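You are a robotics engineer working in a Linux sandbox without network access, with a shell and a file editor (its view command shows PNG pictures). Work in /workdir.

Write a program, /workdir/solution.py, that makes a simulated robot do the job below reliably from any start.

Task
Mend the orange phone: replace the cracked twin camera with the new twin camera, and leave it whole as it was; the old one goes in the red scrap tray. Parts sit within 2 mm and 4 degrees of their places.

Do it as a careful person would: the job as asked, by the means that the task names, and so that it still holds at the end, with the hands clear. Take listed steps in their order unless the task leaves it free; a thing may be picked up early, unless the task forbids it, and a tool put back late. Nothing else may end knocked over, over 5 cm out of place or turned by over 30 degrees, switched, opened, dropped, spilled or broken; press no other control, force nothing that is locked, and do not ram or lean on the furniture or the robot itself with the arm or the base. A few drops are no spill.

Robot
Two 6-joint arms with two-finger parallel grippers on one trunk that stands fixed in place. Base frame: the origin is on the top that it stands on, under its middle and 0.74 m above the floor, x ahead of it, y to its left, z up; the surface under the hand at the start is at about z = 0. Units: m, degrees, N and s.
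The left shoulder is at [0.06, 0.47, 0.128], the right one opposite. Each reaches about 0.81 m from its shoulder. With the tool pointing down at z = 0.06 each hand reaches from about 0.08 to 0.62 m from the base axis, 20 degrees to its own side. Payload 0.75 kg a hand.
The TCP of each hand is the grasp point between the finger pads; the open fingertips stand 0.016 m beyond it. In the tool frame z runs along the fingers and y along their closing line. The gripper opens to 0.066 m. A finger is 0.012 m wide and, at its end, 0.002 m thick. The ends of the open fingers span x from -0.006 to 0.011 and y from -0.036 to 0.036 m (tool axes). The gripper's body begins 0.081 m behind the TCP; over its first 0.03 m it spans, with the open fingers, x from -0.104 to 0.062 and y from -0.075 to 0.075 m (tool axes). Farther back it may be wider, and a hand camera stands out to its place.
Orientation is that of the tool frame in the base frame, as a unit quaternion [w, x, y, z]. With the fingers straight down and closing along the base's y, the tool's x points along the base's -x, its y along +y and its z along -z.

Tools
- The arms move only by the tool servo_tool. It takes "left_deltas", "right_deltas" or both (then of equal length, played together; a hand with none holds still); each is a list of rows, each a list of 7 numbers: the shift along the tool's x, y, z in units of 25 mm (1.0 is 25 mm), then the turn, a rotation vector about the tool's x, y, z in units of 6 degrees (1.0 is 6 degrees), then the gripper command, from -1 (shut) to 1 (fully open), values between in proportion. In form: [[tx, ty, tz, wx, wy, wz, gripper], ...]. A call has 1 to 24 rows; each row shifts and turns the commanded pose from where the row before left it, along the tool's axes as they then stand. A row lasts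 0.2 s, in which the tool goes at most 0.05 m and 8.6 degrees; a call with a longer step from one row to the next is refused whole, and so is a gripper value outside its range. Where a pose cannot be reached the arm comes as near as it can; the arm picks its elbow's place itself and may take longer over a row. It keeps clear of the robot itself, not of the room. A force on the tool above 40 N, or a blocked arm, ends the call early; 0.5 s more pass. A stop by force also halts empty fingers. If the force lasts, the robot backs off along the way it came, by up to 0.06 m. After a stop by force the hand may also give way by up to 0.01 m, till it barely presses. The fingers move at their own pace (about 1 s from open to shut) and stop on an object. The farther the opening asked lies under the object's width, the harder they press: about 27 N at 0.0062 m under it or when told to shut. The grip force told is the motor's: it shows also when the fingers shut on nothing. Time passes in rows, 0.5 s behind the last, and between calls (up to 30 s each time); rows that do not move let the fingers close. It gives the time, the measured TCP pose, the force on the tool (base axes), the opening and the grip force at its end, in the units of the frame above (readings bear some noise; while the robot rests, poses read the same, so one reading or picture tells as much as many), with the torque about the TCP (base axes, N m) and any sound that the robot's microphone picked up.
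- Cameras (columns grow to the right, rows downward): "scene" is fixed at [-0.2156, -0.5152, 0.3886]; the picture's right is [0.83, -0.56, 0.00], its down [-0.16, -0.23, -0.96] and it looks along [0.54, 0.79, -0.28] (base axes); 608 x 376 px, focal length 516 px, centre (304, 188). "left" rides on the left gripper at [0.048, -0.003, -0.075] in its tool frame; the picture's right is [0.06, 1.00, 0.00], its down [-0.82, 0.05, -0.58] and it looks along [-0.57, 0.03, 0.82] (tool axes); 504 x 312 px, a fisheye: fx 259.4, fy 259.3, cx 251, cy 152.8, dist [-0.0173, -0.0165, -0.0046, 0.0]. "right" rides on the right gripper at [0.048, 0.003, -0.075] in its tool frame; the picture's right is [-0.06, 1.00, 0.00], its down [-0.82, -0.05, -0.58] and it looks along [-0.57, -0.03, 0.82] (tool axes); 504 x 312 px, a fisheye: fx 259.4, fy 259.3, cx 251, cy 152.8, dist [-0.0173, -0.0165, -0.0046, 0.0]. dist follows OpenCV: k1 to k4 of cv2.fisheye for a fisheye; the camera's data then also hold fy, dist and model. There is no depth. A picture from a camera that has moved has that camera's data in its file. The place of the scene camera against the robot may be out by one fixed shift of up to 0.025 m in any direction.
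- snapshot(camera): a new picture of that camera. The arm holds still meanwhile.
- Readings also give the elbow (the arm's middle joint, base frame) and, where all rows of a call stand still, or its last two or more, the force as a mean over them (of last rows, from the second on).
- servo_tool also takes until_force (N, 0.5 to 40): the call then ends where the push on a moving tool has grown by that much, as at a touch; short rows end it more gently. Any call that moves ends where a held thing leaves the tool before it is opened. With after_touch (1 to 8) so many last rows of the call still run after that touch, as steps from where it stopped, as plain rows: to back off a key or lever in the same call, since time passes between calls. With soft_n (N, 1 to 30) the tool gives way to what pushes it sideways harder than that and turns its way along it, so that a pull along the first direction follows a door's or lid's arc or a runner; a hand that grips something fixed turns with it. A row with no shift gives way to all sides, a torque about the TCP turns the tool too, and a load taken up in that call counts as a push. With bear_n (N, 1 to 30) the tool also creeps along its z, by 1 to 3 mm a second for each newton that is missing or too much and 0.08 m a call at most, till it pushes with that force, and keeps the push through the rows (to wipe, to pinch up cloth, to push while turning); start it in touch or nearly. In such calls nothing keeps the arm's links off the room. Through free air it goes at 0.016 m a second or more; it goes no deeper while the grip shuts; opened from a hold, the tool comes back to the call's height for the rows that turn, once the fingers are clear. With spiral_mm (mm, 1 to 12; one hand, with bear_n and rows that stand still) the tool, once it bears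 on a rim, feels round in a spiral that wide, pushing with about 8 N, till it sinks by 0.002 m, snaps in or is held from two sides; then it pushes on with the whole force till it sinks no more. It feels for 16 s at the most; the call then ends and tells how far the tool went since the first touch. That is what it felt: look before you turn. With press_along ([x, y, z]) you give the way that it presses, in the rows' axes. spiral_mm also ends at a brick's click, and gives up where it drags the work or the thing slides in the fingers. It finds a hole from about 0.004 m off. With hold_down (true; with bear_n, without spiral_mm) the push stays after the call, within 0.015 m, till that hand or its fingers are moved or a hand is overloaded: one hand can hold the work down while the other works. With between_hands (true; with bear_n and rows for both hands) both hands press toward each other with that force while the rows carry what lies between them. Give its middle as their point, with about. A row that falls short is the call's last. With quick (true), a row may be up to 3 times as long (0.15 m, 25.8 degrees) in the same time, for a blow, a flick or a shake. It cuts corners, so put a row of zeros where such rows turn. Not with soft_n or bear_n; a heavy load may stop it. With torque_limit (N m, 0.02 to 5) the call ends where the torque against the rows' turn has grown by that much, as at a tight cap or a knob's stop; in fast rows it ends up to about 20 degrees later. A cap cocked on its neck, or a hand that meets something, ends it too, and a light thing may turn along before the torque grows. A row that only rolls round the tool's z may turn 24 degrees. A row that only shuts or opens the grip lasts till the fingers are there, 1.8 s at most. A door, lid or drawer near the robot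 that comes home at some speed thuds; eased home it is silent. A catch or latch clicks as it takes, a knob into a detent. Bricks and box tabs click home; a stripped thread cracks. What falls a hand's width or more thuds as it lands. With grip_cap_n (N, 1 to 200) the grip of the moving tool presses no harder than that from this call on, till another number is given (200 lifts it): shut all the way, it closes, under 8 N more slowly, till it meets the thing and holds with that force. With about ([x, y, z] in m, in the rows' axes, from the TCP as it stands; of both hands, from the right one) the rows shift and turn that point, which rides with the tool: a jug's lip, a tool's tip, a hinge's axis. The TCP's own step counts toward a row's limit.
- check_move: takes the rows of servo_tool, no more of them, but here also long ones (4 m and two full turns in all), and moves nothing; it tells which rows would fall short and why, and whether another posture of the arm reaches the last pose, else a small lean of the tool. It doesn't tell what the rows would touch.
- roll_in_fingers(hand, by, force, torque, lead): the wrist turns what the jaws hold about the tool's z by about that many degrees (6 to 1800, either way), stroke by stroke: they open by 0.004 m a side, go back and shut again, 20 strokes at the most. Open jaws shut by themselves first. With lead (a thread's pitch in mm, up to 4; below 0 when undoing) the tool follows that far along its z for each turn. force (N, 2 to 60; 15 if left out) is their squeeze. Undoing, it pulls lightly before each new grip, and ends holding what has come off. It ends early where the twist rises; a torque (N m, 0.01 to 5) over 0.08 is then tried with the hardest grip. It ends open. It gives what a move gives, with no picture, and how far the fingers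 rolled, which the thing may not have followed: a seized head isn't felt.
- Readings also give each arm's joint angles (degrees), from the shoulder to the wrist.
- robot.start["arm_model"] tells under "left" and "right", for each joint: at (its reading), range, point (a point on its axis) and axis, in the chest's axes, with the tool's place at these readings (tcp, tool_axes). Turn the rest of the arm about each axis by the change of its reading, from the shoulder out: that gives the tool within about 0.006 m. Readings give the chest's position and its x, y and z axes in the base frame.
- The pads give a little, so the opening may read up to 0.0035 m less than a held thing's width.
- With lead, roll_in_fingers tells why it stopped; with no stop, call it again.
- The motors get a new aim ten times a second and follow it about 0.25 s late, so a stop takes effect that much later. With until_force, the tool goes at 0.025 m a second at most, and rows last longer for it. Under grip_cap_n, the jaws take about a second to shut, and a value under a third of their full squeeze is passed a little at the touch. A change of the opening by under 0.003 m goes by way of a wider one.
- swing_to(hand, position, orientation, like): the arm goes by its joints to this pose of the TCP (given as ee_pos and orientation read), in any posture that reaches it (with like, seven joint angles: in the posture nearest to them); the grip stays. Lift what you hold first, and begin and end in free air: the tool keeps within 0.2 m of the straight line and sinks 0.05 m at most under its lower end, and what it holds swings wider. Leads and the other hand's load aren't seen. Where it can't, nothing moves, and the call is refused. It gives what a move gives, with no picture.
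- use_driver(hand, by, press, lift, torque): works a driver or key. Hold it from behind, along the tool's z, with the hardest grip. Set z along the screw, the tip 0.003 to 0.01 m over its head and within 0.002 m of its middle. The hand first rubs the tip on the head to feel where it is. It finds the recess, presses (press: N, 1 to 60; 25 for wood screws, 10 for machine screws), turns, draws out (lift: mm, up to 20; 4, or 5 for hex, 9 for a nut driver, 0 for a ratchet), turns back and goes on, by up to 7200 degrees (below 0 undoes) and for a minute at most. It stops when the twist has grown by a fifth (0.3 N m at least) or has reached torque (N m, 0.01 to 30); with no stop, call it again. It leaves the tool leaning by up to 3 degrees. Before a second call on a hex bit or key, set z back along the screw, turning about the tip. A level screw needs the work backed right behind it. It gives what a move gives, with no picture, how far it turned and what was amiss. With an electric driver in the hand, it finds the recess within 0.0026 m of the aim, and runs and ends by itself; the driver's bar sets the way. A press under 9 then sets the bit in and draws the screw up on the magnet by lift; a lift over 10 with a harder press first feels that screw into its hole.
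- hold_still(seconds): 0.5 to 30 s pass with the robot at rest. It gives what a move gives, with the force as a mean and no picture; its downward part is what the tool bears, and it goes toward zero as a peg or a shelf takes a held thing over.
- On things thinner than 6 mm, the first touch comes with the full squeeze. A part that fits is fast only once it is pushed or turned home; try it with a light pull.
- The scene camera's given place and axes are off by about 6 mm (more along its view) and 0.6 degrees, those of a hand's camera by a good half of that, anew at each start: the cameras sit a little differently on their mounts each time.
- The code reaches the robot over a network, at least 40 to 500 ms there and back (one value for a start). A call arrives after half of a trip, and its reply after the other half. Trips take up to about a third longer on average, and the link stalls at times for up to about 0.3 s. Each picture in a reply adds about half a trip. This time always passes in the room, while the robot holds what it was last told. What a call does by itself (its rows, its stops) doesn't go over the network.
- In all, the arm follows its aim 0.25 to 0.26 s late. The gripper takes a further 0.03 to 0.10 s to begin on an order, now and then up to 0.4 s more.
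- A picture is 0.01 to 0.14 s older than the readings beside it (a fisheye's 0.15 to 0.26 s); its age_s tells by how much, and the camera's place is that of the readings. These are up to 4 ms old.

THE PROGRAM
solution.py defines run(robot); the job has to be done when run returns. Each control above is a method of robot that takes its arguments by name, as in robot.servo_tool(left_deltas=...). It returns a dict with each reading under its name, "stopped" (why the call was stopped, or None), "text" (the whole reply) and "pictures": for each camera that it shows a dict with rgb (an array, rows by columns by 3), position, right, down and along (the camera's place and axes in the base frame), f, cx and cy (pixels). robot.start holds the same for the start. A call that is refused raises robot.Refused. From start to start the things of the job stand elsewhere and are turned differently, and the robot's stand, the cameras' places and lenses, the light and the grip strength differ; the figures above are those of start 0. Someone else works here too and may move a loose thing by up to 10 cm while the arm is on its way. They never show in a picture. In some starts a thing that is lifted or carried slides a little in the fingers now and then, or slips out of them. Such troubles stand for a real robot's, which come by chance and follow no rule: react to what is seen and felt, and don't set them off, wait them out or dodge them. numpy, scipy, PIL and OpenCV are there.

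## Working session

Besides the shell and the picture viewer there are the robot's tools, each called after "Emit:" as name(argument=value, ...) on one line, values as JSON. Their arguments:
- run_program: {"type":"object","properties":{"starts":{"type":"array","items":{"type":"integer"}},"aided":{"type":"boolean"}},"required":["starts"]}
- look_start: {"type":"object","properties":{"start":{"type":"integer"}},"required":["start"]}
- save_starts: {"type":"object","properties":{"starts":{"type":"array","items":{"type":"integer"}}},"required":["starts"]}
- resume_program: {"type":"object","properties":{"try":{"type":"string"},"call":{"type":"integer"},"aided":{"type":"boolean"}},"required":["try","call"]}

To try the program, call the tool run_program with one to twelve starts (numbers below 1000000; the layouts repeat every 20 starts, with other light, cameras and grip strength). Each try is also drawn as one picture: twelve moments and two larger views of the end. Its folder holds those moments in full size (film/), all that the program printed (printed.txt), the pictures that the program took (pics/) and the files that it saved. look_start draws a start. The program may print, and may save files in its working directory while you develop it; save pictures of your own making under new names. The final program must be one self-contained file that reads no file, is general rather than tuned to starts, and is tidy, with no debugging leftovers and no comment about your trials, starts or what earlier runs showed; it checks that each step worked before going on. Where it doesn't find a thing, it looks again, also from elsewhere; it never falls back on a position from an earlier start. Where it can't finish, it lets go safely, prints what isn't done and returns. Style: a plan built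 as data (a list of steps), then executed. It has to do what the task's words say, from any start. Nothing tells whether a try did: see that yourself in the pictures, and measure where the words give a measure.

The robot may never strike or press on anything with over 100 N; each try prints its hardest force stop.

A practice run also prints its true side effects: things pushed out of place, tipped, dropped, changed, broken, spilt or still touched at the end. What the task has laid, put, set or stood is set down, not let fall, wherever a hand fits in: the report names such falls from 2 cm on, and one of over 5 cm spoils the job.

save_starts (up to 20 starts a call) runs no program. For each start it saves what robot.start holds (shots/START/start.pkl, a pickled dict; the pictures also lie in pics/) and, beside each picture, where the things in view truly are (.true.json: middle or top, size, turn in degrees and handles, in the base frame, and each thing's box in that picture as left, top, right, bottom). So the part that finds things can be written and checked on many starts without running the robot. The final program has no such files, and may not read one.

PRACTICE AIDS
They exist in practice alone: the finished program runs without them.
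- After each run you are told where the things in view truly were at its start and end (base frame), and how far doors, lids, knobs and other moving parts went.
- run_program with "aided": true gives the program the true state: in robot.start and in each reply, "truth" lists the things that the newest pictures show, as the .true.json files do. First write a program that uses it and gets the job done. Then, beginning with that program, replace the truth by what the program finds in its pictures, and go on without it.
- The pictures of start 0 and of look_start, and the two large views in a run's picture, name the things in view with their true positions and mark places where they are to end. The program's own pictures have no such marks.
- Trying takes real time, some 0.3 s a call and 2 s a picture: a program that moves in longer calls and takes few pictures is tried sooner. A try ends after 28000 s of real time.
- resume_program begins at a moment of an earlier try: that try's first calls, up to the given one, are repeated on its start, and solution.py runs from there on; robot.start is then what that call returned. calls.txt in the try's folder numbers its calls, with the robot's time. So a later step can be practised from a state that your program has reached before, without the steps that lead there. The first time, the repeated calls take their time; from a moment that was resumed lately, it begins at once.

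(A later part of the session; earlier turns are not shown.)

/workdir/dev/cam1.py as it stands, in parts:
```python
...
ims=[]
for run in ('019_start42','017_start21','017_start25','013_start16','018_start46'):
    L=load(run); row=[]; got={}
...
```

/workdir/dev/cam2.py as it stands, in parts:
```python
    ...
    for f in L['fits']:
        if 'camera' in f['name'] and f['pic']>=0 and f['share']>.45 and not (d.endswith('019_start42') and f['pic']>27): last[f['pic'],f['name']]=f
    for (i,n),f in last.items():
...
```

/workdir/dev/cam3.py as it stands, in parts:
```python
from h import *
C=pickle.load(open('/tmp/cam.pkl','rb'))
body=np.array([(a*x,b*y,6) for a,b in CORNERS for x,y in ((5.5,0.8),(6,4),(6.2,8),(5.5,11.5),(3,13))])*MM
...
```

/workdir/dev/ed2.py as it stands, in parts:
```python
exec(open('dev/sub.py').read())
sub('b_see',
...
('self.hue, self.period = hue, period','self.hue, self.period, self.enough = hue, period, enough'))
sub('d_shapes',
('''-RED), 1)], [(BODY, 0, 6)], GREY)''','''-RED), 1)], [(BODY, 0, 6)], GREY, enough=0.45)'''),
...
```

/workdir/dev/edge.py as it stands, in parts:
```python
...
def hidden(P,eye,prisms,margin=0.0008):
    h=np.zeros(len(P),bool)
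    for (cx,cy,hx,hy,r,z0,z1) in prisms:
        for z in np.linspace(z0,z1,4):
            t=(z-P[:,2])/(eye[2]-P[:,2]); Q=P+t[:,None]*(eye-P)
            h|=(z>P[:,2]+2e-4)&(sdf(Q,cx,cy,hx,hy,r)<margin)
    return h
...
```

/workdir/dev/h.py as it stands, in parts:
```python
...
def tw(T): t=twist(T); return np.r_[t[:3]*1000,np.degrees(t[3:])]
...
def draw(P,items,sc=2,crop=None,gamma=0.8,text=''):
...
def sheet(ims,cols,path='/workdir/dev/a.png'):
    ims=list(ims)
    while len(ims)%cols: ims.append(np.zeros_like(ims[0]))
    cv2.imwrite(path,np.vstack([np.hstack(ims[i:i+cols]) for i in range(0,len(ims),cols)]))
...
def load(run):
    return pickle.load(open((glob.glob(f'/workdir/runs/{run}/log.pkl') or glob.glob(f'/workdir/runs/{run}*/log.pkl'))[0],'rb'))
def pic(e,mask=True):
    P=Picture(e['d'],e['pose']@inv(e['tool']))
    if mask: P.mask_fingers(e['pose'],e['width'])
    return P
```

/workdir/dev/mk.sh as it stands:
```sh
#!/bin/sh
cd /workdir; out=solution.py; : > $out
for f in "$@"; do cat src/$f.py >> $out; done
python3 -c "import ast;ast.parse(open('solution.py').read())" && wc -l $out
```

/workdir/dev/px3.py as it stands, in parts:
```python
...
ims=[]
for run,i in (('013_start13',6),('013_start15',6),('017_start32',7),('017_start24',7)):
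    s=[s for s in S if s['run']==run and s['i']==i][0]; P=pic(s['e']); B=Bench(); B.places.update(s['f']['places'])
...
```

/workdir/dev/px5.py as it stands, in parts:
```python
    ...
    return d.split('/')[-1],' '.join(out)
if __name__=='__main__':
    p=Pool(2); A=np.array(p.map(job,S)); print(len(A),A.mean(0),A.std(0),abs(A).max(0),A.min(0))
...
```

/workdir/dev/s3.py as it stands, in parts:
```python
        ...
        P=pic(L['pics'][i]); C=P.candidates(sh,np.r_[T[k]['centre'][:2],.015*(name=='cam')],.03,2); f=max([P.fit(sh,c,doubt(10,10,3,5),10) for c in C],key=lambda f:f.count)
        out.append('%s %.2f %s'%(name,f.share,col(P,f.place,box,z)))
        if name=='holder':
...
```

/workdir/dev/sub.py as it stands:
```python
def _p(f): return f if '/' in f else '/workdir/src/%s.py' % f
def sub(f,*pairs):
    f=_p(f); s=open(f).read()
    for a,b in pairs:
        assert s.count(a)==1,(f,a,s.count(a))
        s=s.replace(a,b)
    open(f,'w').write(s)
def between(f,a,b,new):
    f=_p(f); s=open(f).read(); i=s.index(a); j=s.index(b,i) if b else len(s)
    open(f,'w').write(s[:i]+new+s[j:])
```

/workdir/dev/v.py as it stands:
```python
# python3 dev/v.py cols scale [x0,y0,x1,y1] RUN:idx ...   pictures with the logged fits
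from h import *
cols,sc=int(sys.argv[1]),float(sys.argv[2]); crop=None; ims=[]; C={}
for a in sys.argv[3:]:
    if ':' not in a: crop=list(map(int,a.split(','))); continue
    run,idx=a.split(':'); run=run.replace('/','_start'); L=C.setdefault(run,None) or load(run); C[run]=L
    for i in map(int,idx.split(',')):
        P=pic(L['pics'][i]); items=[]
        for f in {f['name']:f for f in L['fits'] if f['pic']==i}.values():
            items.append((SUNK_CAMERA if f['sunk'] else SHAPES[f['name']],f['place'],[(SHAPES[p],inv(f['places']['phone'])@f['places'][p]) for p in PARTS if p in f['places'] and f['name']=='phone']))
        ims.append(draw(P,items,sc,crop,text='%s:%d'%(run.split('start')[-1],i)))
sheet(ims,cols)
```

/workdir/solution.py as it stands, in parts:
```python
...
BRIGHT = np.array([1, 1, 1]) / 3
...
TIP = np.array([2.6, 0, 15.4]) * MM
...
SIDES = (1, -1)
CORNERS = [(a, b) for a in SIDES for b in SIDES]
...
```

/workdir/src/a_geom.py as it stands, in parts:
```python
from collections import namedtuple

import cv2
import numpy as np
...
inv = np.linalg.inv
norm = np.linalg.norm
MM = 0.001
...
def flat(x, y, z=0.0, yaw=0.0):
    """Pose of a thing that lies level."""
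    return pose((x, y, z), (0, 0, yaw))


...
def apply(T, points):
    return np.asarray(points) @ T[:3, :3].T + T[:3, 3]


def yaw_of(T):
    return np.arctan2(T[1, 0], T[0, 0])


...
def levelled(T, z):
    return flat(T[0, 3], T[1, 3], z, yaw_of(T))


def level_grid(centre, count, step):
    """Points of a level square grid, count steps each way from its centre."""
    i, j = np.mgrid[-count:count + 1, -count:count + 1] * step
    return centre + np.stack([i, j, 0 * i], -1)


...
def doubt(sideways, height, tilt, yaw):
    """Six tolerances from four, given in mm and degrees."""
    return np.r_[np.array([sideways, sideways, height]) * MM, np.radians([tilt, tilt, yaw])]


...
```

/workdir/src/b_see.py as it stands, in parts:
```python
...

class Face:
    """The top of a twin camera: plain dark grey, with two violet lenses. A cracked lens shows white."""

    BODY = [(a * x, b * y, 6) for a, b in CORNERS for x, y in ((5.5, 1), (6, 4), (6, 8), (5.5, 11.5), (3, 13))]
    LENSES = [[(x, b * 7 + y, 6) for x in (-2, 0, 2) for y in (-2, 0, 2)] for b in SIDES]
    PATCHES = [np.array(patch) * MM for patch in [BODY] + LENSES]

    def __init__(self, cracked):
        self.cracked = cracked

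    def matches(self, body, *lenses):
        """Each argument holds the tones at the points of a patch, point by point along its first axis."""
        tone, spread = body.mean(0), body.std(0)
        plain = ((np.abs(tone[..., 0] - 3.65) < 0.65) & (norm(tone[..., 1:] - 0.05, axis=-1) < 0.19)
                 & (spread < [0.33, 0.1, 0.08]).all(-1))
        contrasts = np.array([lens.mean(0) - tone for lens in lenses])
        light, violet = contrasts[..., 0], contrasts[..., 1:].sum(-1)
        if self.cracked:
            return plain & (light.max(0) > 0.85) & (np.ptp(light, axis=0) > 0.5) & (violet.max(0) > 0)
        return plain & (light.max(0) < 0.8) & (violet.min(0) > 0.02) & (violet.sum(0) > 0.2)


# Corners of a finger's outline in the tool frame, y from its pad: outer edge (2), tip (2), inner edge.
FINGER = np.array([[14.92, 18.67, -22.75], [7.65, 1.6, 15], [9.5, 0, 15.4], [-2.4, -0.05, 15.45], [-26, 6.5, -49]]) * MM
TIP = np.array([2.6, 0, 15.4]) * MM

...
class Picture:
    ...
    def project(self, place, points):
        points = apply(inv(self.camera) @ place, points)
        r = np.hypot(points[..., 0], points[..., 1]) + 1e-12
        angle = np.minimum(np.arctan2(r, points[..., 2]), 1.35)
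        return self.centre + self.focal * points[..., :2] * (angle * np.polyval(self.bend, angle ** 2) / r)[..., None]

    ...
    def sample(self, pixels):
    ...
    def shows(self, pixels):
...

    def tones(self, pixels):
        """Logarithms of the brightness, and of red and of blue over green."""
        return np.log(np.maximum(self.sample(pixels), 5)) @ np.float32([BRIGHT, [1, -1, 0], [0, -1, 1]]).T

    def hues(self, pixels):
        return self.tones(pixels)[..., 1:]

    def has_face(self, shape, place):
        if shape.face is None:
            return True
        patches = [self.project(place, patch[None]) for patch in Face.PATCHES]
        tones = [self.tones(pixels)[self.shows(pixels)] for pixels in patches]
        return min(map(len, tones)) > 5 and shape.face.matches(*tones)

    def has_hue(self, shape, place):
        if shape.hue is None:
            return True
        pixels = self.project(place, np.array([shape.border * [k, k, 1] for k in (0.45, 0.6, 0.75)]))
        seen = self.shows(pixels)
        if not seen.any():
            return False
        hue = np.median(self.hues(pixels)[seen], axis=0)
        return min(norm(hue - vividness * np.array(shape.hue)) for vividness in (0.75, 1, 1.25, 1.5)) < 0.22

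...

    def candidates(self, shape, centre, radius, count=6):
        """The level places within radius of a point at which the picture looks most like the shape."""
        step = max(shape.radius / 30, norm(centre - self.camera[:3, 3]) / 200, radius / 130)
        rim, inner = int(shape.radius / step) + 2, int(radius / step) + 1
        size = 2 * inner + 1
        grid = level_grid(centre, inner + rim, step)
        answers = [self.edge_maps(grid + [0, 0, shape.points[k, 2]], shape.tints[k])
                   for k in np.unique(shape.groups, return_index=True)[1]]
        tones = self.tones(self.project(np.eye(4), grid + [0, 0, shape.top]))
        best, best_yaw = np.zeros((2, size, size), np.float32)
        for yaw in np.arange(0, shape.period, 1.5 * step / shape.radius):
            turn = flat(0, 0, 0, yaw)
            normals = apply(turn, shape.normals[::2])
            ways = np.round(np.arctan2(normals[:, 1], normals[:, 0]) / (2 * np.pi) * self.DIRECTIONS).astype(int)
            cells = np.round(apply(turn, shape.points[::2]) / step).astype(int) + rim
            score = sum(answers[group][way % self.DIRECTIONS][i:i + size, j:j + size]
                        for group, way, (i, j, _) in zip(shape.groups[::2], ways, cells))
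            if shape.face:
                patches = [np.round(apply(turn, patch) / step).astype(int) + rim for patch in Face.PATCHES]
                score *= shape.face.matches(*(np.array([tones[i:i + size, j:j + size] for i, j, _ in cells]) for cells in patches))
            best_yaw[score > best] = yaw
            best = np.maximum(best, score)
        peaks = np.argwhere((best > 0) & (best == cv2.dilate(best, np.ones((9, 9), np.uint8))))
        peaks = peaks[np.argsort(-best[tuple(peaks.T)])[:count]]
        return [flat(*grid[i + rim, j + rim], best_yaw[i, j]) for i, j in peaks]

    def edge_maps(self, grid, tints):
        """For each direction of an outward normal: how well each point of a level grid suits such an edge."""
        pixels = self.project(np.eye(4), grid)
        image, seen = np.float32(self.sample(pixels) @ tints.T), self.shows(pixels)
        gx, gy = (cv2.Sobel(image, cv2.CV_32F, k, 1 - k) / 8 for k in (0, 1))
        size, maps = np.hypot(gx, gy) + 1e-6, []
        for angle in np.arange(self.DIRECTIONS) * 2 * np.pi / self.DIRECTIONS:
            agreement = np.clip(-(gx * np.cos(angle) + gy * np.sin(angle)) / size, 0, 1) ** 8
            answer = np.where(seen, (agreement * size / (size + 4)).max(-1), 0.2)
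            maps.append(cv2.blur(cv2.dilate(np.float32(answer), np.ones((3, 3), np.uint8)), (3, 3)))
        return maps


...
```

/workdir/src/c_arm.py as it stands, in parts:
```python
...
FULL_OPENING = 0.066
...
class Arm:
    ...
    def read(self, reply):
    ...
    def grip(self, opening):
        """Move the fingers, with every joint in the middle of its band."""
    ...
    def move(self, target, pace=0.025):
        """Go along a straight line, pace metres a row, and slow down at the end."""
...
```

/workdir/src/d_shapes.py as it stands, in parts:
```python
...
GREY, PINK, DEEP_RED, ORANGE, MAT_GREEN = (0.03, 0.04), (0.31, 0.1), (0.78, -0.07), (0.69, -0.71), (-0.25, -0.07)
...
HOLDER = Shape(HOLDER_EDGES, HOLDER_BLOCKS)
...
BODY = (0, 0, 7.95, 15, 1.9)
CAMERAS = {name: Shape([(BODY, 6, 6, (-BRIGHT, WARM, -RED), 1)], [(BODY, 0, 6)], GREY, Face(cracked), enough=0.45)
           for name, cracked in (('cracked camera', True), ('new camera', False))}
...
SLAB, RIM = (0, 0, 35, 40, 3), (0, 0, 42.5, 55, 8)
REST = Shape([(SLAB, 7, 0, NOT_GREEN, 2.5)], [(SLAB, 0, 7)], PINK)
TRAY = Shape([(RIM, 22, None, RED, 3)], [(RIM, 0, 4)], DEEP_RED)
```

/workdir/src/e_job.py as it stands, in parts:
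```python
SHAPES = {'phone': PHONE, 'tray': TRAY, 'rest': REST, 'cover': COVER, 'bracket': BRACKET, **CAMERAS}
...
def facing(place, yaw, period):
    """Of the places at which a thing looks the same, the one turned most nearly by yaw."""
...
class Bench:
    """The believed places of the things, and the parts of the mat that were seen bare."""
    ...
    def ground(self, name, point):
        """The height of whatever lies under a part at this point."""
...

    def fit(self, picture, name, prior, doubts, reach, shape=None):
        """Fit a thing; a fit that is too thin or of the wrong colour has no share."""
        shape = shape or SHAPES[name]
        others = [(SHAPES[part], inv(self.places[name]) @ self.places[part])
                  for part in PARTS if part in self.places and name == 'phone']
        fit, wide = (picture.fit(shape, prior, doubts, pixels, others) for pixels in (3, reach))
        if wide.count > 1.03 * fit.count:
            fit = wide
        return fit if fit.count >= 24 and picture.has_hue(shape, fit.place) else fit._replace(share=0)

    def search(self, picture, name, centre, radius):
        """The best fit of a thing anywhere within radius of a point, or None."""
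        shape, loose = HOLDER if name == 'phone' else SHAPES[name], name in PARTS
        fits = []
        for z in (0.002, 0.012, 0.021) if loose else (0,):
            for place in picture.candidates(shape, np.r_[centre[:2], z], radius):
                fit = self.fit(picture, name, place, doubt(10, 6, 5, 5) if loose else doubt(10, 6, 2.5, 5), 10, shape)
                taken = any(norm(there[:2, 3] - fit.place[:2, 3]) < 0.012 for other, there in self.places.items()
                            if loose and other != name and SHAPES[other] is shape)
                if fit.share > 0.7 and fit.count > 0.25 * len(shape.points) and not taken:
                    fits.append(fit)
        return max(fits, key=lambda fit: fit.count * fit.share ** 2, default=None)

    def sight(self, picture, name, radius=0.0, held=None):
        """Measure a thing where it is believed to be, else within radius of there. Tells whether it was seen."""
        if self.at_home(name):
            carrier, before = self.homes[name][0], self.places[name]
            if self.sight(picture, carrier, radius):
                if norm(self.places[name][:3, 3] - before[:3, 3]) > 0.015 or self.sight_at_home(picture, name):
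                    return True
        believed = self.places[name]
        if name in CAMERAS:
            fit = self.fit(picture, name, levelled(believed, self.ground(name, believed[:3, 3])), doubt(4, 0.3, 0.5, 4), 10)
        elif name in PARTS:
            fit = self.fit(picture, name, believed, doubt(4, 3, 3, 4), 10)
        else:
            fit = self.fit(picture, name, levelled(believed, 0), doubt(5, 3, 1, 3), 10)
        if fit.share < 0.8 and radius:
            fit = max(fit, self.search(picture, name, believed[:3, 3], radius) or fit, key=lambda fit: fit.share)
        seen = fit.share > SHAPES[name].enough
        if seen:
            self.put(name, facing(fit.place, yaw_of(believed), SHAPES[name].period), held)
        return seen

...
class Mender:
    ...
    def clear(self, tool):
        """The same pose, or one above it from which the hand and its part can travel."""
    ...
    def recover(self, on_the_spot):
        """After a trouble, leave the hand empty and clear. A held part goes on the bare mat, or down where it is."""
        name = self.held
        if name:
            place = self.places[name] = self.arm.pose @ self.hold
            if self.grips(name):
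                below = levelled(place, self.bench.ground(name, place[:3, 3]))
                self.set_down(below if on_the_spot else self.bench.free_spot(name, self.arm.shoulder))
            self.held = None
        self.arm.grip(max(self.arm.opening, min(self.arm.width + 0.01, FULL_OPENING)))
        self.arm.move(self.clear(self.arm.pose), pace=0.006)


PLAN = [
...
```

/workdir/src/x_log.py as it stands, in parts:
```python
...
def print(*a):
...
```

```bash
cd /workdir; python3 - <<'E'
exec(open('dev/sub.py').read())
sub('b_see',
("""        tones = self.tones(self.project(np.eye(4), grid + [0, 0, shape.top]))
""","""        pixels = self.project(np.eye(4), grid + [0, 0, shape.top])
        tones = np.where(self.shows(pixels)[..., None], self.tones(pixels), np.nan)
"""),
("(violet.max(0) > 0)","(violet.max(0) > 0.02)"))
between('e_job','    def fit(self, picture, name, prior','    def sight(self','''    def fit(self, picture, name, prior, doubts, reach, shape=None):
        """Fit a thing; a fit that is too thin or of the wrong colour has no share."""
        shape = shape or SHAPES[name]
        others = [(SHAPES[part], inv(self.places[name]) @ self.places[part])
                  for part in PARTS if part in self.places and name == 'phone']
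        fit, wide = (picture.fit(shape, prior, doubts, pixels, others) for pixels in (3, reach))
        if wide.count > 1.03 * fit.count:
            fit = wide
        return fit if fit.count >= 24 and picture.has_hue(shape, fit.place) else fit._replace(share=0)

    def fit_camera(self, picture, name, prior):
        """A loose camera is too small to show its height, so it is taken to lie on what is under it."""
        fit = self.fit(picture, name, levelled(prior, self.ground(name, prior[:3, 3])), doubt(4, 0.3, 0.5, 4), 10)
        return fit if picture.has_face(SHAPES[name], fit.place) else fit._replace(share=0)

    def search(self, picture, name, centre, radius):
        """The best fit of a thing anywhere within radius of a point, or None."""
        shape, loose = HOLDER if name == 'phone' else SHAPES[name], name in PARTS
        fits = []
        for z in (0.002, 0.012, 0.021) if loose else (0,):
            for place in picture.candidates(shape, np.r_[centre[:2], z], radius):
                if name in CAMERAS:
                    fits.append(self.fit_camera(picture, name, place))
                else:
                    fits.append(self.fit(picture, name, place, doubt(10, 6, 5 if loose else 2.5, 5), 10, shape))
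        fits = [fit for fit in fits if fit.share > shape.enough and fit.count > 0.25 * len(shape.points)]
        return max(fits, key=lambda fit: fit.count * fit.share ** 2, default=None)

''')
sub('e_job',("fit = self.fit(picture, name, levelled(believed, self.ground(name, believed[:3, 3])), doubt(4, 0.3, 0.5, 4), 10)","fit = self.fit_camera(picture, name, believed)"),
("        self.arm.move(self.clear(self.arm.pose), pace=0.006)\n","        self.arm.move(self.clear(self.arm.pose), pace=0.006)\n        self.arm.grip(FULL_OPENING)\n"))
E
cd dev; cat > cam4.py <<'E'
from h import *
from multiprocessing import Pool
def job(a):
    run,i=a; L=load(run); e=L['pics'][i]; P=pic(e); out=[]
    tr={}
    for p in L['pics'][:i+1]: tr.update({t['name']:np.array(t.get('centre',t.get('top'))) for t in p['truth']})
    B=Bench(); B.places.update(e['places'])
    for n in CAMERAS:
        if e['held']==n: continue
        f=B.search(P,n,apply(e['pose'],TIP),0.13); t=tr[n.replace(' c',' twin c')]
        px=P.project(np.eye(4),t[None,None]+np.array([[[0,.012,.003],[0,-.012,.003]]])); vis=P.shows(px).all() and np.abs(t-apply(e['pose'],TIP))[:2].max()<.125
        out.append((n[:3],'none'+('!' if vis else '') if f is None else '%s %.2f %s'%('ok' if norm(t[:2]-f.place[:2,3])<.012 else 'FALSE',f.share,np.round((f.place[:3,3]-t)*1000))))
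    return run,i,e['tag'],out
if __name__=='__main__':
    jobs=[('019_start42',i) for i in (17,24,28,29,30,32,40,41,42,43,44)]
    for run in ('017_start21','017_start25','018_start46'): jobs+=[(run,i) for i in range(8,50,2)]
    n={}
    for run,i,tag,out in Pool(2).map(job,jobs):
        for nm,r in out:
            n[nm,r.split()[0]]=n.get((nm,r.split()[0]),0)+1
            if r.startswith(('FALSE','none!')) or (run=='019_start42' and nm=='cra'): print(run,i,tag,nm,r)
    print(n)
E
OMP_NUM_THREADS=1 timeout 570 python3 cam4.py
```

```text
019_start42 17 lay_aside.choose_spot cra none
019_start42 24 scrap.pick.approach.approach cra ok 0.53 [ 3.  3. -0.]
019_start42 24 scrap.pick.approach.approach new none!
019_start42 28 scrap.pick.approach.approach cra none
019_start42 29 scrap.pick.approach.approach cra none
019_start42 30 scrap.pick.approach.approach cra ok 0.58 [ 4.  4. -2.]
019_start42 32 scrap.pick.measure cra ok 0.68 [ 5.  4. -2.]
019_start42 40 scrap.pick.approach.approach cra ok 0.57 [ 5.  4. -2.]
019_start42 41 scrap.pick.approach.approach cra ok 0.49 [ 4.  3. -2.]
019_start42 42 scrap.pick.approach.approach cra none
019_start42 43 scrap.pick.approach.approach cra ok 0.46 [ 3.  6. -2.]
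019_start42 44 scrap.pick.approach.approach cra ok 0.58 [ 3.  5. -2.]
017_start21 8 lay_aside.pick.measure cra none!
017_start21 10 lay_aside.pick cra none!
017_start21 12 lay_aside.choose_spot new none!
017_start21 14 lay_aside.pick.measure cra none!
017_start21 18 scrap.pick.approach cra FALSE 0.53 [-13.  -7.  -1.]
017_start21 20 scrap.pick.measure cra FALSE 0.51 [-13.  -5.  -1.]
017_start21 32 seat.measure new FALSE 0.56 [-13.  -5.  -1.]
017_start21 48 seat.approach new none!
017_start25 8 lay_aside.pick.measure cra none!
017_start25 10 lay_aside.pick cra none!
017_start25 14 lay_aside.pick.measure cra none!
017_start25 32 seat.measure new none!
017_start25 46 seat.approach new none!
017_start25 48 seat.line_up.measure new none!
018_start46 8 lay_aside.pick.measure cra none!
018_start46 10 lay_aside.pick cra none!
018_start46 12 lay_aside.choose_spot new none!
018_start46 14 lay_aside.pick.measure cra none!
018_start46 14 lay_aside.pick.measure new none!
018_start46 16 lay_aside.pick cra none!
018_start46 16 lay_aside.pick new none!
018_start46 18 scrap.pick.approach.approach new none!
018_start46 20 scrap.pick.measure new none!
018_start46 42 seat.approach.approach new none!
018_start46 44 seat.line_up.measure new none!
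018_start46 46 seat.measure new none!
{('cra', 'none'): 48, ('new', 'none'): 46, ('cra', 'ok'): 11, ('new', 'none!'): 14, ('cra', 'none!'): 10, ('cra', 'FALSE'): 2, ('new', 'ok'): 7, ('new', 'FALSE'): 1}
```

```bash
cd /workdir; python3 - <<'E'
exec(open('dev/sub.py').read())
sub('d_shapes',("[(SLAB, 0, 7)], PINK)","[(SLAB, 0, 7), (BODY, 7, 15)], PINK)"))
E
dev/mk.sh a_geom b_see c_arm d_shapes e_job x_log x_test
```

```text
1273 solution.py
```

Emit:
run_program(starts=[42], aided=true)

```text
start 42: the program ran to its end; ended at 227 s after 148 calls; force stops 0; side effects: none; picture: runs/020_start42/film.png
truly, at the start (base frame, m): new twin camera middle [0.374, 0.226, 0.019], turned -118.0 degrees; camera bracket middle [0.397, 0.1, 0.024], turned -90.0 degrees; orange phone cover middle [0.35, 0.1, 0.031], turned -90.0 degrees; cracked twin camera middle [0.397, 0.1, 0.022], turned -90.0 degrees; scrap top [0.31, -0.055, 0.004], turned -90.0 degrees; red scrap tray middle [0.31, -0.055, 0.011], turned -90.0 degrees; camera rest middle [0.374, 0.226, 0.008], turned -118.0 degrees; front shell middle [0.395, -0.288, 0.019], turned -90.0 degrees; rubber keypad middle [0.27, -0.288, 0.017], turned -90.0 degrees; camera leaflet middle [0.596, 0.084, 0.133], turned -97.0 degrees; front parts board middle [0.35, -0.335, 0.008], turned -90.0 degrees; logic board middle [0.395, -0.382, 0.017], turned -90.0 degrees; small display middle [0.27, -0.382, 0.017], turned -90.0 degrees
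truly, at the end (base frame, m): new twin camera middle [0.374, 0.226, 0.019], turned -118.0 degrees; camera bracket middle [0.209, 0.074, 0.003], turned -90.0 degrees; orange phone cover middle [0.219, 0.229, 0.009], turned -90.0 degrees; cracked twin camera middle [0.378, 0.083, 0.024], turned -89.0 degrees; scrap top [0.31, -0.055, 0.004], turned -90.0 degrees; small display middle [0.27, -0.382, 0.017], turned -90.0 degrees; logic board middle [0.395, -0.382, 0.017], turned -90.0 degrees; front parts board middle [0.35, -0.335, 0.008], turned -90.0 degrees; red scrap tray middle [0.31, -0.055, 0.011], turned -90.0 degrees; rubber keypad middle [0.27, -0.288, 0.017], turned -90.0 degrees; front shell middle [0.395, -0.288, 0.019], turned -90.0 degrees; camera rest middle [0.374, 0.226, 0.008], turned -118.0 degrees; keypad phone leaflet middle [0.609, -0.52, 0.133], turned -90.0 degrees; slim battery middle [0.27, -0.647, 0.018], turned -90.0 degrees; rear parts board middle [0.35, -0.705, 0.008], turned -90.0 degrees; camera leaflet middle [0.596, 0.084, 0.133], turned -97.0 degrees
test {'scrap cracked camera': 0.20714842198387723, 'seat new camera': 0.8771751067151913}
[22] put the cracked camera in the scrap tray: TEST drop of the cracked camera at [366.3   48.19  54.58] None
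[33] put the cracked camera in the scrap tray: the cracked camera is not where it was
[35] put the cracked camera in the scrap tray: the cracked camera is not where it was
[38] put the cracked camera in the scrap tray: the cracked camera is not where it was
[40] put the cracked camera in the scrap tray: the cracked camera is not where it was
[49] put the cracked camera in the scrap tray: cannot find the cracked camera
[49] NOT DONE: put the cracked camera in the scrap tray; put the new camera in; put the bracket back; put the cover back; clear the hand away
pics 49 calls 96 time 227.3
```

```bash
cd /workdir; awk '/^22 /,/^41 /' runs/020_start42/trace.txt | cut -c1-160; python3 dev/v.py 3 3 170,20,340,180 020/42:30,31,32,33,34,37
```

```text
22 scrap.pick.approach.approach t=108 tips [363.43  48.52  59.27] w 39.7 Fz -8.0
    truth cracked twin camera [378, 83, 24] -89.0 3
    fit cracked camera 0.00/13 [-0.54  1.88  0.   -0.   -0.   -0.88] 
    search cracked camera None
23 scrap.pick.approach.approach.seek t=112 tips [346.93  70.1  120.36] w 39.7 Fz -6.0
    fit cracked camera 0.00/15 [-0.33 -2.03  0.    0.   -0.   -0.41] 
    fit cracked camera 0.33/29 [-3.79  2.57  0.01  0.   -0.01  1.48] 
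    fit cracked camera 0.00/22 [ 0.22 -2.66 -0.    0.01  0.   -0.7 ] 
    fit cracked camera 0.49/43 [1.33 1.19 0.01 0.   0.02 2.05] 
    search cracked camera None
24 scrap.pick.approach.approach.seek t=115 tips [295.14  88.36 119.06] w 39.7 Fz 2.7
    fit cracked camera 0.00/15 [-0.13 -1.21  0.    0.   -0.    0.05] 
    fit cracked camera 0.38/33 [-2.03  2.16 -0.02  0.04  0.03 -3.1 ] 
    fit cracked camera 0.00/23 [ 2.66  4.42 -0.01  0.03  0.04 -5.48] home [-7.96 -9.76  2.62 -0.17 -0.09  1.82]
    fit cracked camera 0.31/27 [ 1.9  -1.51  0.01 -0.02 -0.    1.7 ] 
    fit cracked camera 0.48/42 [-0.48 -1.87  0.   -0.02  0.    4.06] 
    fit cracked camera 0.49/43 [-1.81  0.82 -0.01 -0.03 -0.    1.18] 
    search cracked camera None
25 scrap.pick.approach.approach.seek t=119 tips [369.88 168.54 202.5 ] w 39.7 Fz -8.8
    fit cracked camera 0.00/18 [ 0.04  1.15 -0.   -0.    0.    0.29] 
    search cracked camera None
26 scrap.pick.approach.approach.seek t=123 tips [260.37 199.35 201.38] w 39.7 Fz 5.1
    fit cracked camera 0.00/0 [0. 0. 0. 0. 0. 0.] 
    search cracked camera None
27 scrap.pick.approach.approach.seek t=127 tips [149.18 171.1  198.79] w 39.7 Fz 4.3
    fit cracked camera 0.00/0 [0. 0. 0. 0. 0. 0.] 
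    fit cracked camera 0.40/35 [-4.71  0.72 -0.02  0.04 -0.06 -4.49] 
    fit cracked camera 0.51/38 [ 2.94 -1.58  0.02 -0.02  0.01 -0.59] 
    fit cracked camera 0.52/46 [ 4.26 -1.24  0.03  0.06 -0.   -2.41] 
    fit cracked camera 0.31/27 [ 5.92 -1.65  0.02  0.01  0.    1.8 ] 
    fit cracked camera 0.00/43 [-9.28 -1.48 -0.05  0.07  0.04 -4.2 ] 
    fit cracked camera 0.00/23 [-0.15  3.1  -0.01 -0.03 -0.02  0.24] 
    search cracked camera None
28 scrap.pick.approach.approach.seek t=130 tips [280.92  29.23 198.97] w 39.7 Fz -10.6
    fit cracked camera 0.00/18 [ 1.74  1.99  0.    0.   -0.    2.51] 
    fit cracked camera 0.31/27 [ 2.94  5.89  0.01  0.01  0.01 -4.16] home [-6.97 -7.06  2.63 -0.18 -0.13 -4.98]
    fit cracked camera 0.31/27 [-0.76 -0.96  0.01  0.02  0.01  3.17] 
    fit cracked camera 0.43/38 [ 5.18 -4.65  0.01  0.03  0.   -1.31] 
    fit cracked camera 0.00/18 [-2.47  4.72 -0.01 -0.02 -0.01 -3.35] 
    fit cracked camera 0.53/47 [-6.79 -3.28 -0.02  0.02 -0.   -0.89] 
    fit cracked camera 0.00/22 [ 1.39  1.77 -0.01 -0.01  0.01 -1.63] 
    search cracked camera None
29 scrap.pick.approach.approach.seek t=135 tips [331.04 329.77 200.08] w 39.7 Fz 3.3
    fit cracked camera 0.00/0 [0. 0. 0. 0. 0. 0.] 
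    search cracked camera None
30 scrap.pick.approach.approach.seek t=139 tips [198.31  80.96 199.9 ] w 39.7 Fz -7.0
    fit cracked camera 0.00/16 [-0.17 -1.48  0.    0.   -0.    0.25] 
    fit cracked camera 0.45/40 [ 0.14 -2.99  0.01  0.03 -0.07  0.1 ] 
    fit cracked camera 0.38/33 [-3.38  5.78 -0.03 -0.    0.01  0.13] 
    fit cracked camera 0.43/38 [ 3.76 -3.77  0.02  0.04 -0.01 -0.54] 
    fit cracked camera 0.47/41 [-0.31  0.45  0.    0.06  0.   -5.1 ] 
    search cracked camera ('0.47/41', array([381.79,  89.24,  21.87,   0.06,   0.01,   3.5 ]))
31 scrap.pick.approach.approach t=144 tips [381.66  89.46  53.48] w 39.7 Fz 0.3
    fit cracked camera 0.51/45 [ 0.27 -1.51  0.01 -0.    0.01 -0.23] 
    fit cracked camera 0.38/27 [-2.64 -0.84 -0.01 -0.02 -0.03 -2.54] 
    fit cracked camera 0.41/36 [ 2.79 -0.68 -0.    0.03  0.02 -4.79] 
    fit cracked camera 0.57/50 [3.39 0.66 0.   0.04 0.02 3.72] 
    fit cracked camera 0.49/40 [ 3.01 -0.13  0.01  0.04  0.02  3.73] 
    fit cracked camera 0.56/49 [0.37 1.61 0.   0.05 0.01 3.74] 
    fit cracked camera 0.51/41 [ 0.1  -0.11  0.02  0.05  0.02  7.84] 
    search cracked camera ('0.51/41', array([ 382.71,   76.37,   21.89,    0.02,   -0.08, -178.22]))
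  settle True 1
32 scrap.pick.measure t=149 tips [381.61  88.3   32.07] w 39.7 Fz 0.8
    fit cracked camera 0.39/34 [-0.21  0.25  0.    0.01  0.02  0.05] 
## put the cracked camera in the scrap tray: the cracked camera is not where it was
33 scrap.pick.approach.approach t=154 tips [383.43  88.31  50.56] w 40.1 Fz -5.6
    fit cracked camera 0.50/44 [-0.14 -0.48 -0.01 -0.    0.01  0.36] 
    fit cracked camera 0.38/27 [-2.17 -1.09  0.   -0.02  0.02 -1.68] 
    fit cracked camera 0.41/36 [ 3.08 -2.32 -0.    0.04  0.03 -4.56] 
    fit cracked camera 0.49/40 [ 3.45 -0.29 -0.01  0.04  0.02  3.58] 
    fit cracked camera 0.53/47 [-2.97 -0.83 -0.01 -0.   -0.   -1.78] 
    fit cracked camera 0.55/48 [-0.13  1.09 -0.    0.03 -0.    4.11] 
    fit cracked camera 0.48/39 [-0.45 -0.66 -0.   -0.04 -0.01  2.83] 
    search cracked camera None
  settle True 0
34 scrap.pick.measure t=159 tips [382.32  86.66  32.85] w 40.1 Fz 4.7
    fit cracked camera 0.40/35 [-0.13  0.67  0.02 -0.   -0.02 -0.25] 
## put the cracked camera in the scrap tray: the cracked camera is not where it was
35 scrap.pick.approach.approach t=164 tips [382.36  87.99  53.56] w 40.0 Fz -0.6
    fit cracked camera 0.47/41 [-0.21  0.47  0.01 -0.    0.   -0.28] 
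    fit cracked camera 0.31/27 [ 0.44 -0.19  0.   -0.   -0.01 -3.63] 
    fit cracked camera 0.37/27 [-2.07 -1.85  0.01 -0.01  0.04 -0.27] 
    fit cracked camera 0.58/51 [ 3.01  0.44 -0.    0.01 -0.    4.29] 
    fit cracked camera 0.00/18 [-2.22 -0.86  0.01 -0.02  0.01 -0.92] 
    fit cracked camera 0.58/51 [ 1.01  0.41  0.    0.01 -0.01  4.33] 
    fit cracked camera 0.51/43 [-0.41 -0.01  0.02  0.08  0.04  8.53] 
    search cracked camera None
  settle True 0
36 scrap.pick.measure t=169 tips [382.41  87.67  33.56] w 40.0 Fz 5.5
    fit cracked camera 0.50/44 [ 0.04 -0.11  0.02 -0.02 -0.01  0.25] 
  settle True 3
37 scrap.pick.measure t=174 tips [381.62  87.79  25.34] w 40.0 Fz -1.6
    fit cracked camera 0.36/32 [ 0.22  0.05 -0.01 -0.01 -0.01  0.05] 
## put the cracked camera in the scrap tray: the cracked camera is not where it was
38 scrap.pick.approach.approach t=179 tips [381.6   88.46  51.25] w 40.1 Fz -2.2
    fit cracked camera 0.49/43 [-0.08 -0.18  0.   -0.   -0.   -0.15] 
    fit cracked camera 0.37/26 [-2.25 -1.31 -0.02 -0.01 -0.03 -1.86] 
    fit cracked camera 0.38/33 [ 2.34 -1.43  0.    0.02  0.01 -4.49] 
    fit cracked camera 0.00/13 [ 0.49 -0.59  0.   -0.   -0.    0.49] 
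    fit cracked camera 0.57/50 [-2.89 -0.16 -0.    0.01 -0.   -1.74] 
    fit cracked camera 0.58/51 [0.87 0.44 0.   0.02 0.01 3.97] 
    fit cracked camera 0.54/43 [0.52 0.31 0.02 0.03 0.03 2.84] 
    search cracked camera ('0.58/51', array([ 381.97,   84.19,   21.87,    0.01,   -0.03, -176.82]))
  settle True 1
39 scrap.pick.measure t=185 tips [381.93  83.65  32.56] w 40.1 Fz 0.3
    fit cracked camera 0.44/39 [ 0.02 -0.09  0.01 -0.01 -0.01  0.31] 
## put the cracked camera in the scrap tray: the cracked camera is not where it was
40 scrap.pick.approach.approach t=190 tips [382.82  83.16  53.02] w 39.9 Fz -6.2
    fit cracked camera 0.50/44 [ 0.16 -0.58 -0.02  0.    0.03  0.77] 
    fit cracked camera 0.00/20 [ 0.1  -3.01  0.02 -0.02 -0.04  1.71] 
    fit cracked camera 0.35/31 [-1.98 -2.    0.02 -0.02  0.01 -2.03] 
    fit cracked camera 0.49/43 [-2.95 -1.31 -0.02  0.03  0.03 -1.22] 
    fit cracked camera 0.32/28 [-1.89 -0.18 -0.    0.01 -0.01  1.33] 
    fit cracked camera 0.50/44 [-0.21  1.53 -0.01  0.01 -0.03  4.41] 
    fit cracked camera 0.49/43 [ 1.36  0.   -0.01  0.05  0.01  3.78] 
    search cracked camera None
41 scrap.pick.approach.approach.seek t=195 tips [373.79  93.03 120.37] w 39.9 Fz -5.7
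```

View /workdir/dev/a.png

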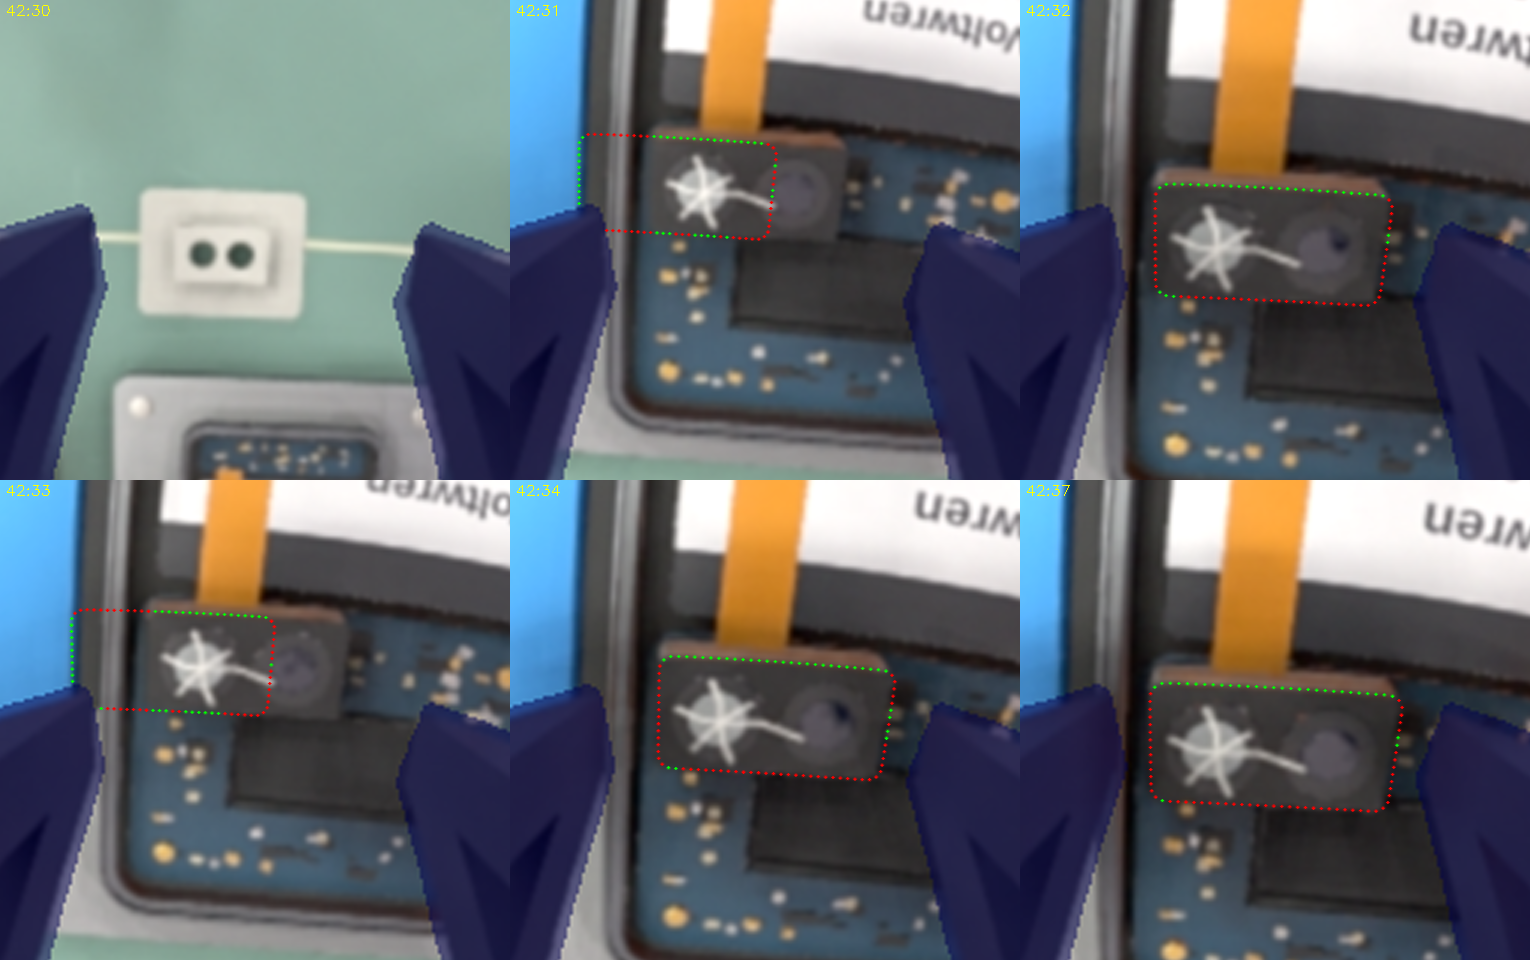

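```bash
cd /workdir; python3 - <<'E'
exec(open('dev/sub.py').read())
between('b_see','class Face:','# Corners of a finger','''class Face:
    """The top of a twin camera: plain dark grey, with two violet lenses. A cracked lens shows white."""

    RING = np.array([(np.cos(a), np.sin(a), 0) for a in np.arange(8) * np.pi / 4])
    LENSES = np.array([RING * 2.5 + (0, b * 7, 6) for b in SIDES]) * MM
    BODY = np.vstack([RING * 5.8 + (0, b * 7, 6) for b in SIDES] + [(a * 6, b * 13, 6) for a, b in CORNERS]) * MM
    POINTS = np.vstack([*LENSES, BODY])

    def __init__(self, cracked):
        self.cracked = cracked

    def likeness(self, tones):
        """From 0 to 1. tones: those at the points, along the first axis; NaN where hidden."""
        tone = np.median(tones[16:], axis=0)
        dark_grey = (np.abs(tone[..., 0] - 3.65) < 0.65) & (norm(tone[..., 1:] - 0.05, axis=-1) < 0.19)
        contrasts = tones - tone
        plain = np.exp(-((contrasts[16:] / [0.4, 0.09, 0.07]) ** 2).sum(-1)).mean(0)
        lenses = contrasts[:16].reshape(2, 8, *tone.shape)
        white = np.clip(lenses[..., 0] / 0.5 - 1, 0, 1).mean(1)
        violet = np.clip(lenses[..., 1:].sum(-1) / 0.1, 0, 1).mean(1) * (1 - white)
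        marks = (white * violet[::-1]).max(0) if self.cracked else violet.prod(0)
        return np.nan_to_num(dark_grey * plain * np.sqrt(marks))


''')
between('b_see','    def has_face(self','    def has_hue','''    def likeness(self, face, place):
        return float(face.likeness(self.tones(self.project(place, face.POINTS[None]))[0]))

''')
between('b_see','    def tones(self','    def likeness(self, face, place)','''    def tones(self, pixels):
        """Logarithms of the brightness, and of red and of blue over green; NaN where the view is hidden."""
        tones = np.log(np.maximum(self.sample(pixels), 5)) @ np.float32([BRIGHT, [1, -1, 0], [0, -1, 1]]).T
        return np.where(self.shows(pixels)[..., None], tones, np.nan)

    def hues(self, pixels):
        return self.tones(pixels)[..., 1:]

''')
between('b_see','    def candidates(self','    def edge_maps','''    def candidates(self, shape, centre, radius, count=6):
        """The level places within radius of a point at which the picture looks most like the shape."""
        step = max(shape.radius / 30, norm(centre - self.camera[:3, 3]) / 200, radius / 130)
        rim, inner = int(shape.radius / step) + 2, int(radius / step) + 1
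        size = 2 * inner + 1
        grid = level_grid(centre, inner + rim, step)

        def windows(maps, turn, points):
            cells = np.round(apply(turn, points) / step).astype(int) + rim
            return [image[i:i + size, j:j + size] for image, (i, j, _) in zip(maps, cells)]

        def by_face(turn):
            return shape.face.likeness(np.array(windows(repeat(tones), turn, shape.face.POINTS)))

        def by_edges(turn):
            normals = apply(turn, shape.normals[::2])
            ways = np.round(np.arctan2(normals[:, 1], normals[:, 0]) / (2 * np.pi) * self.DIRECTIONS).astype(int)
            maps = [answers[group][way % self.DIRECTIONS] for group, way in zip(shape.groups[::2], ways)]
            return sum(windows(maps, turn, shape.points[::2]))

        if shape.face:
            tones = self.tones(self.project(np.eye(4), grid + [0, 0, shape.top]))
        else:
            answers = [self.edge_maps(grid + [0, 0, shape.points[k, 2]], shape.tints[k])
                       for k in np.unique(shape.groups, return_index=True)[1]]
        best, best_yaw = np.zeros((2, size, size), np.float32)
        for yaw in np.arange(0, shape.period, 1.5 * step / shape.radius):
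            score = (by_face if shape.face else by_edges)(flat(0, 0, 0, yaw))
            best_yaw[score > best] = yaw
            best = np.maximum(best, score)
        peaks = np.argwhere((best > 0) & (best == cv2.dilate(best, np.ones((9, 9), np.uint8))))
        peaks = peaks[np.argsort(-best[tuple(peaks.T)])[:count]]
        return [flat(*grid[i + rim, j + rim], best_yaw[i, j]) for i, j in peaks]

''')
sub('a_geom',("from collections import namedtuple\n","from collections import namedtuple\nfrom itertools import repeat\n"))
E
cd dev; cat > cam5.py <<'E'
from h import *
from multiprocessing import Pool
C=[c for c in pickle.load(open('/tmp/cam.pkl','rb')) if not c['e']['held']]
for run,idx,rel in (('019_start42',(29,30,32,40,41,43,44),(.0325,-.0195)),('020_start42',(23,24,27,28,30,31,32,34,37),(.028,-.017))):
    L=load(run)
    for i in idx:
        e=L['pics'][i]; C.append(dict(run=run,i=i,name='cracked camera',place=levelled(e['places']['phone']@flat(*rel),e['places']['phone'][2,3]+.021),e=dict(e,tag='drop')))
def job(c):
    P=pic(c['e']); sh=CAMERAS[c['name']]; t=time.time()
    cs=P.candidates(sh,c['place'][:3,3],0.008 if c['e']['tag']!='drop' else .012,1)
    if not cs: return np.r_[0,0,9,9,99,0]
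    d=tw(inv(c['place'])@facing(cs[0],yaw_of(c['place']),np.pi))
    return np.r_[P.likeness(sh.face,c['place']),P.likeness(sh.face,cs[0]),d[0],d[1],d[5],time.time()-t]
if __name__=='__main__':
    R=Pool(2).map(job,C); acc={}
    for c,r in zip(C,R):
        acc.setdefault((c['name'],c['e']['tag'].replace('approach.approach','approach')),[]).append(r)
        if c['e']['tag']=='drop': print(c['run'],c['i'],r)
    for k,v in acc.items(): v=np.array(v); print(k,len(v),'min',v.min(0),'max',v.max(0))
E
OMP_NUM_THREADS=1 timeout 570 python3 cam5.py
```

```text
Traceback (most recent call last):
  File "/workdir/dev/cam5.py", line 1, in <module>
    from h import *
  File "/workdir/dev/h.py", line 3, in <module>
    if os.path.exists(f'/workdir/src/{_f}.py'): exec(open(f'/workdir/src/{_f}.py').read())
                                                ~~~~^^^^^^^^^^^^^^^^^^^^^^^^^^^^^^^^^^^^^^
  File "<string>", line 95, in <module>
  File "<string>", line 99, in Face
NameError: name 'RING' is not defined
```

```bash
cd /workdir; python3 - <<'E'
exec(open('dev/sub.py').read())
between('b_see','    RING = np.array','    def __init__(self, cracked)','''    POINTS = MM * np.array(
        [(r * np.cos(a), r * np.sin(a) + b * 7, 6) for r in (2.5, 5.8) for b in SIDES for a in np.arange(8) * np.pi / 4]
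        + [(a * 6, b * 13, 6) for a, b in CORNERS])    # eight on each lens, then those on the body

''')
E
cd dev; OMP_NUM_THREADS=1 timeout 570 python3 cam5.py
```

```text
019_start42 29 [ 0.    0.2  -5.09  6.71 42.1   0.1 ]
019_start42 30 [ 0.78  0.77 -0.01 -0.79 -1.09  0.09]
019_start42 32 [ 0.49  0.61  0.73 -0.75 -0.73  0.1 ]
019_start42 40 [ 0.69  0.73  0.82 -0.01 -3.02  0.08]
019_start42 41 [ 0.64  0.85 -0.8   0.82 -0.73  0.08]
019_start42 43 [ 0.    0.84 -1.95  1.34 -0.73  0.14]
019_start42 44 [ 0.49  0.82 -1.44  1.47 -0.73  0.11]
020_start42 23 [ 0.67  0.7   0.01  1.   -1.68  0.05]
020_start42 24 [0.57 0.66 1.09 1.06 4.84 0.04]
020_start42 27 [0.29 0.42 1.89 1.83 8.99 0.01]
020_start42 28 [0.47 0.56 1.52 1.48 7.09 0.02]
020_start42 30 [ 0.37  0.42  1.69  1.64 -4.9   0.01]
020_start42 31 [ 0.74  0.78  0.63 -0.01  2.49  0.17]
020_start42 32 [ 0.77  0.79  0.01  0.54 -0.82  0.26]
020_start42 34 [ 0.8   0.82  0.01  0.54 -0.82  0.26]
020_start42 37 [ 0.64  0.75  0.55  0.54 -3.2   0.26]
('cracked camera', 'scrap.pick.approach') 22 min [ 0.65  0.68 -0.02 -0.71 -3.81  0.06] max [0.85 0.84 0.71 0.01 4.41 0.1 ]
('cracked camera', 'scrap.pick.measure') 47 min [ 0.56  0.62 -0.54 -0.61 -5.75  0.1 ] max [0.8  0.86 1.12 0.01 3.78 0.13]
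('cracked camera', 'scrap.measure') 8 min [ 0.66  0.65 -0.74 -0.72 -1.85  0.05] max [0.8  0.8  0.   0.   2.48 0.07]
('new camera', 'seat.pick.approach') 23 min [ 0.74  0.74 -0.   -0.66 -2.39  0.05] max [0.89 0.89 0.65 0.   2.59 0.1 ]
('new camera', 'seat.pick.measure') 47 min [ 0.45  0.55 -0.53 -0.54 -4.7   0.09] max [0.86 0.87 0.76 1.01 2.4  0.13]
('new camera', 'seat.measure') 21 min [ 0.72  0.78  0.   -0.6  -5.32  0.08] max [0.89 0.92 1.23 0.59 3.04 0.12]
('cracked camera', 'scrap.locate') 13 min [ 0.6   0.6  -0.72 -0.75 -4.03  0.05] max [0.79 0.78 0.   0.01 0.69 0.06]
('cracked camera', 'drop') 16 min [ 0.    0.2  -5.09 -0.79 -4.9   0.01] max [ 0.8   0.85  1.89  6.71 42.1   0.26]
```

```bash
cd /workdir/dev; cat > cam6.py <<'E'
from h import *
from multiprocessing import Pool
def job(a):
    run,i=a; L=load(run); e=L['pics'][i]; P=pic(e); out=[]; t0=time.time()
    tr={}
    for p in L['pics'][:i+1]: tr.update({t['name']:np.array(t.get('centre',t.get('top'))) for t in p['truth']})
    for n in CAMERAS:
        t=tr[n.replace(' c',' twin c')]; best=(0,None)
        for z in (0.002,0.021):
            for pl in P.candidates(CAMERAS[n],np.r_[apply(e['pose'],TIP)[:2],z],0.13,3):
                u=P.project(pl,np.array([0,0,.006])); off=e['places']['phone'][:3,3]-[.35,.1,0]
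                if norm(u-P.project(np.eye(4),t+off+[0,0,.003]))>12:
                    l=P.likeness(CAMERAS[n].face,pl)
                    if l>best[0]: best=(l,np.round(u))
        out.append((best[0],n[:3],run,i,best[1]))
    return out,time.time()-t0
if __name__=='__main__':
    jobs=[('020_start42',i) for i in (22,23,24,27,28,30,31,33)]
    for run in ('017_start21','017_start25','018_start46','017_start32'): jobs+=[(run,i) for i in range(8,50,5)]
    R=Pool(2).map(job,jobs); print('time',np.mean([r[1] for r in R]))
    for o in sorted([o for r in R for o in r[0]],key=lambda o:-o[0])[:14]: print('%.2f'%o[0],*o[1:])
E
OMP_NUM_THREADS=1 timeout 570 python3 cam6.py
```

```text
time 11.980161656032909
0.82 cra 018_start46 18 [241.  89.]
0.77 cra 017_start32 18 [253.  87.]
0.73 cra 017_start32 23 [244.  81.]
0.71 cra 018_start46 23 [241.  79.]
0.62 new 020_start42 33 [272.  74.]
0.61 new 018_start46 13 [431. 116.]
0.61 cra 018_start46 8 [240. 180.]
0.56 new 020_start42 24 [254. 200.]
0.55 new 020_start42 31 [269.  74.]
0.52 new 018_start46 28 [247. 118.]
0.51 new 017_start32 28 [251. 119.]
0.49 cra 017_start32 8 [244. 180.]
0.47 new 017_start21 8 [266. 186.]
0.47 new 020_start42 23 [283. 137.]
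```

```bash
cd /workdir/dev; cat > cam7.py <<'E'
from h import *
ims=[]
for run,i,u in (('020_start42',33,(272,74)),('018_start46',13,(431,116)),('020_start42',24,(254,200)),('018_start46',28,(247,118)),('017_start32',28,(251,119)),('017_start21',8,(266,186)),('020_start42',23,(283,137)),('018_start46',8,(240,180))):
    P=pic(load(run)['pics'][i]); im=draw(P,[],4,(u[0]-48,u[1]-40,u[0]+48,u[1]+40),.65,'%s:%d'%(run[-2:],i)); cv2.circle(im,(192,160),3,(0,255,255),-1); ims.append(im)
sheet(ims,4)
E
python3 cam7.py
```

```text
(no output)
```

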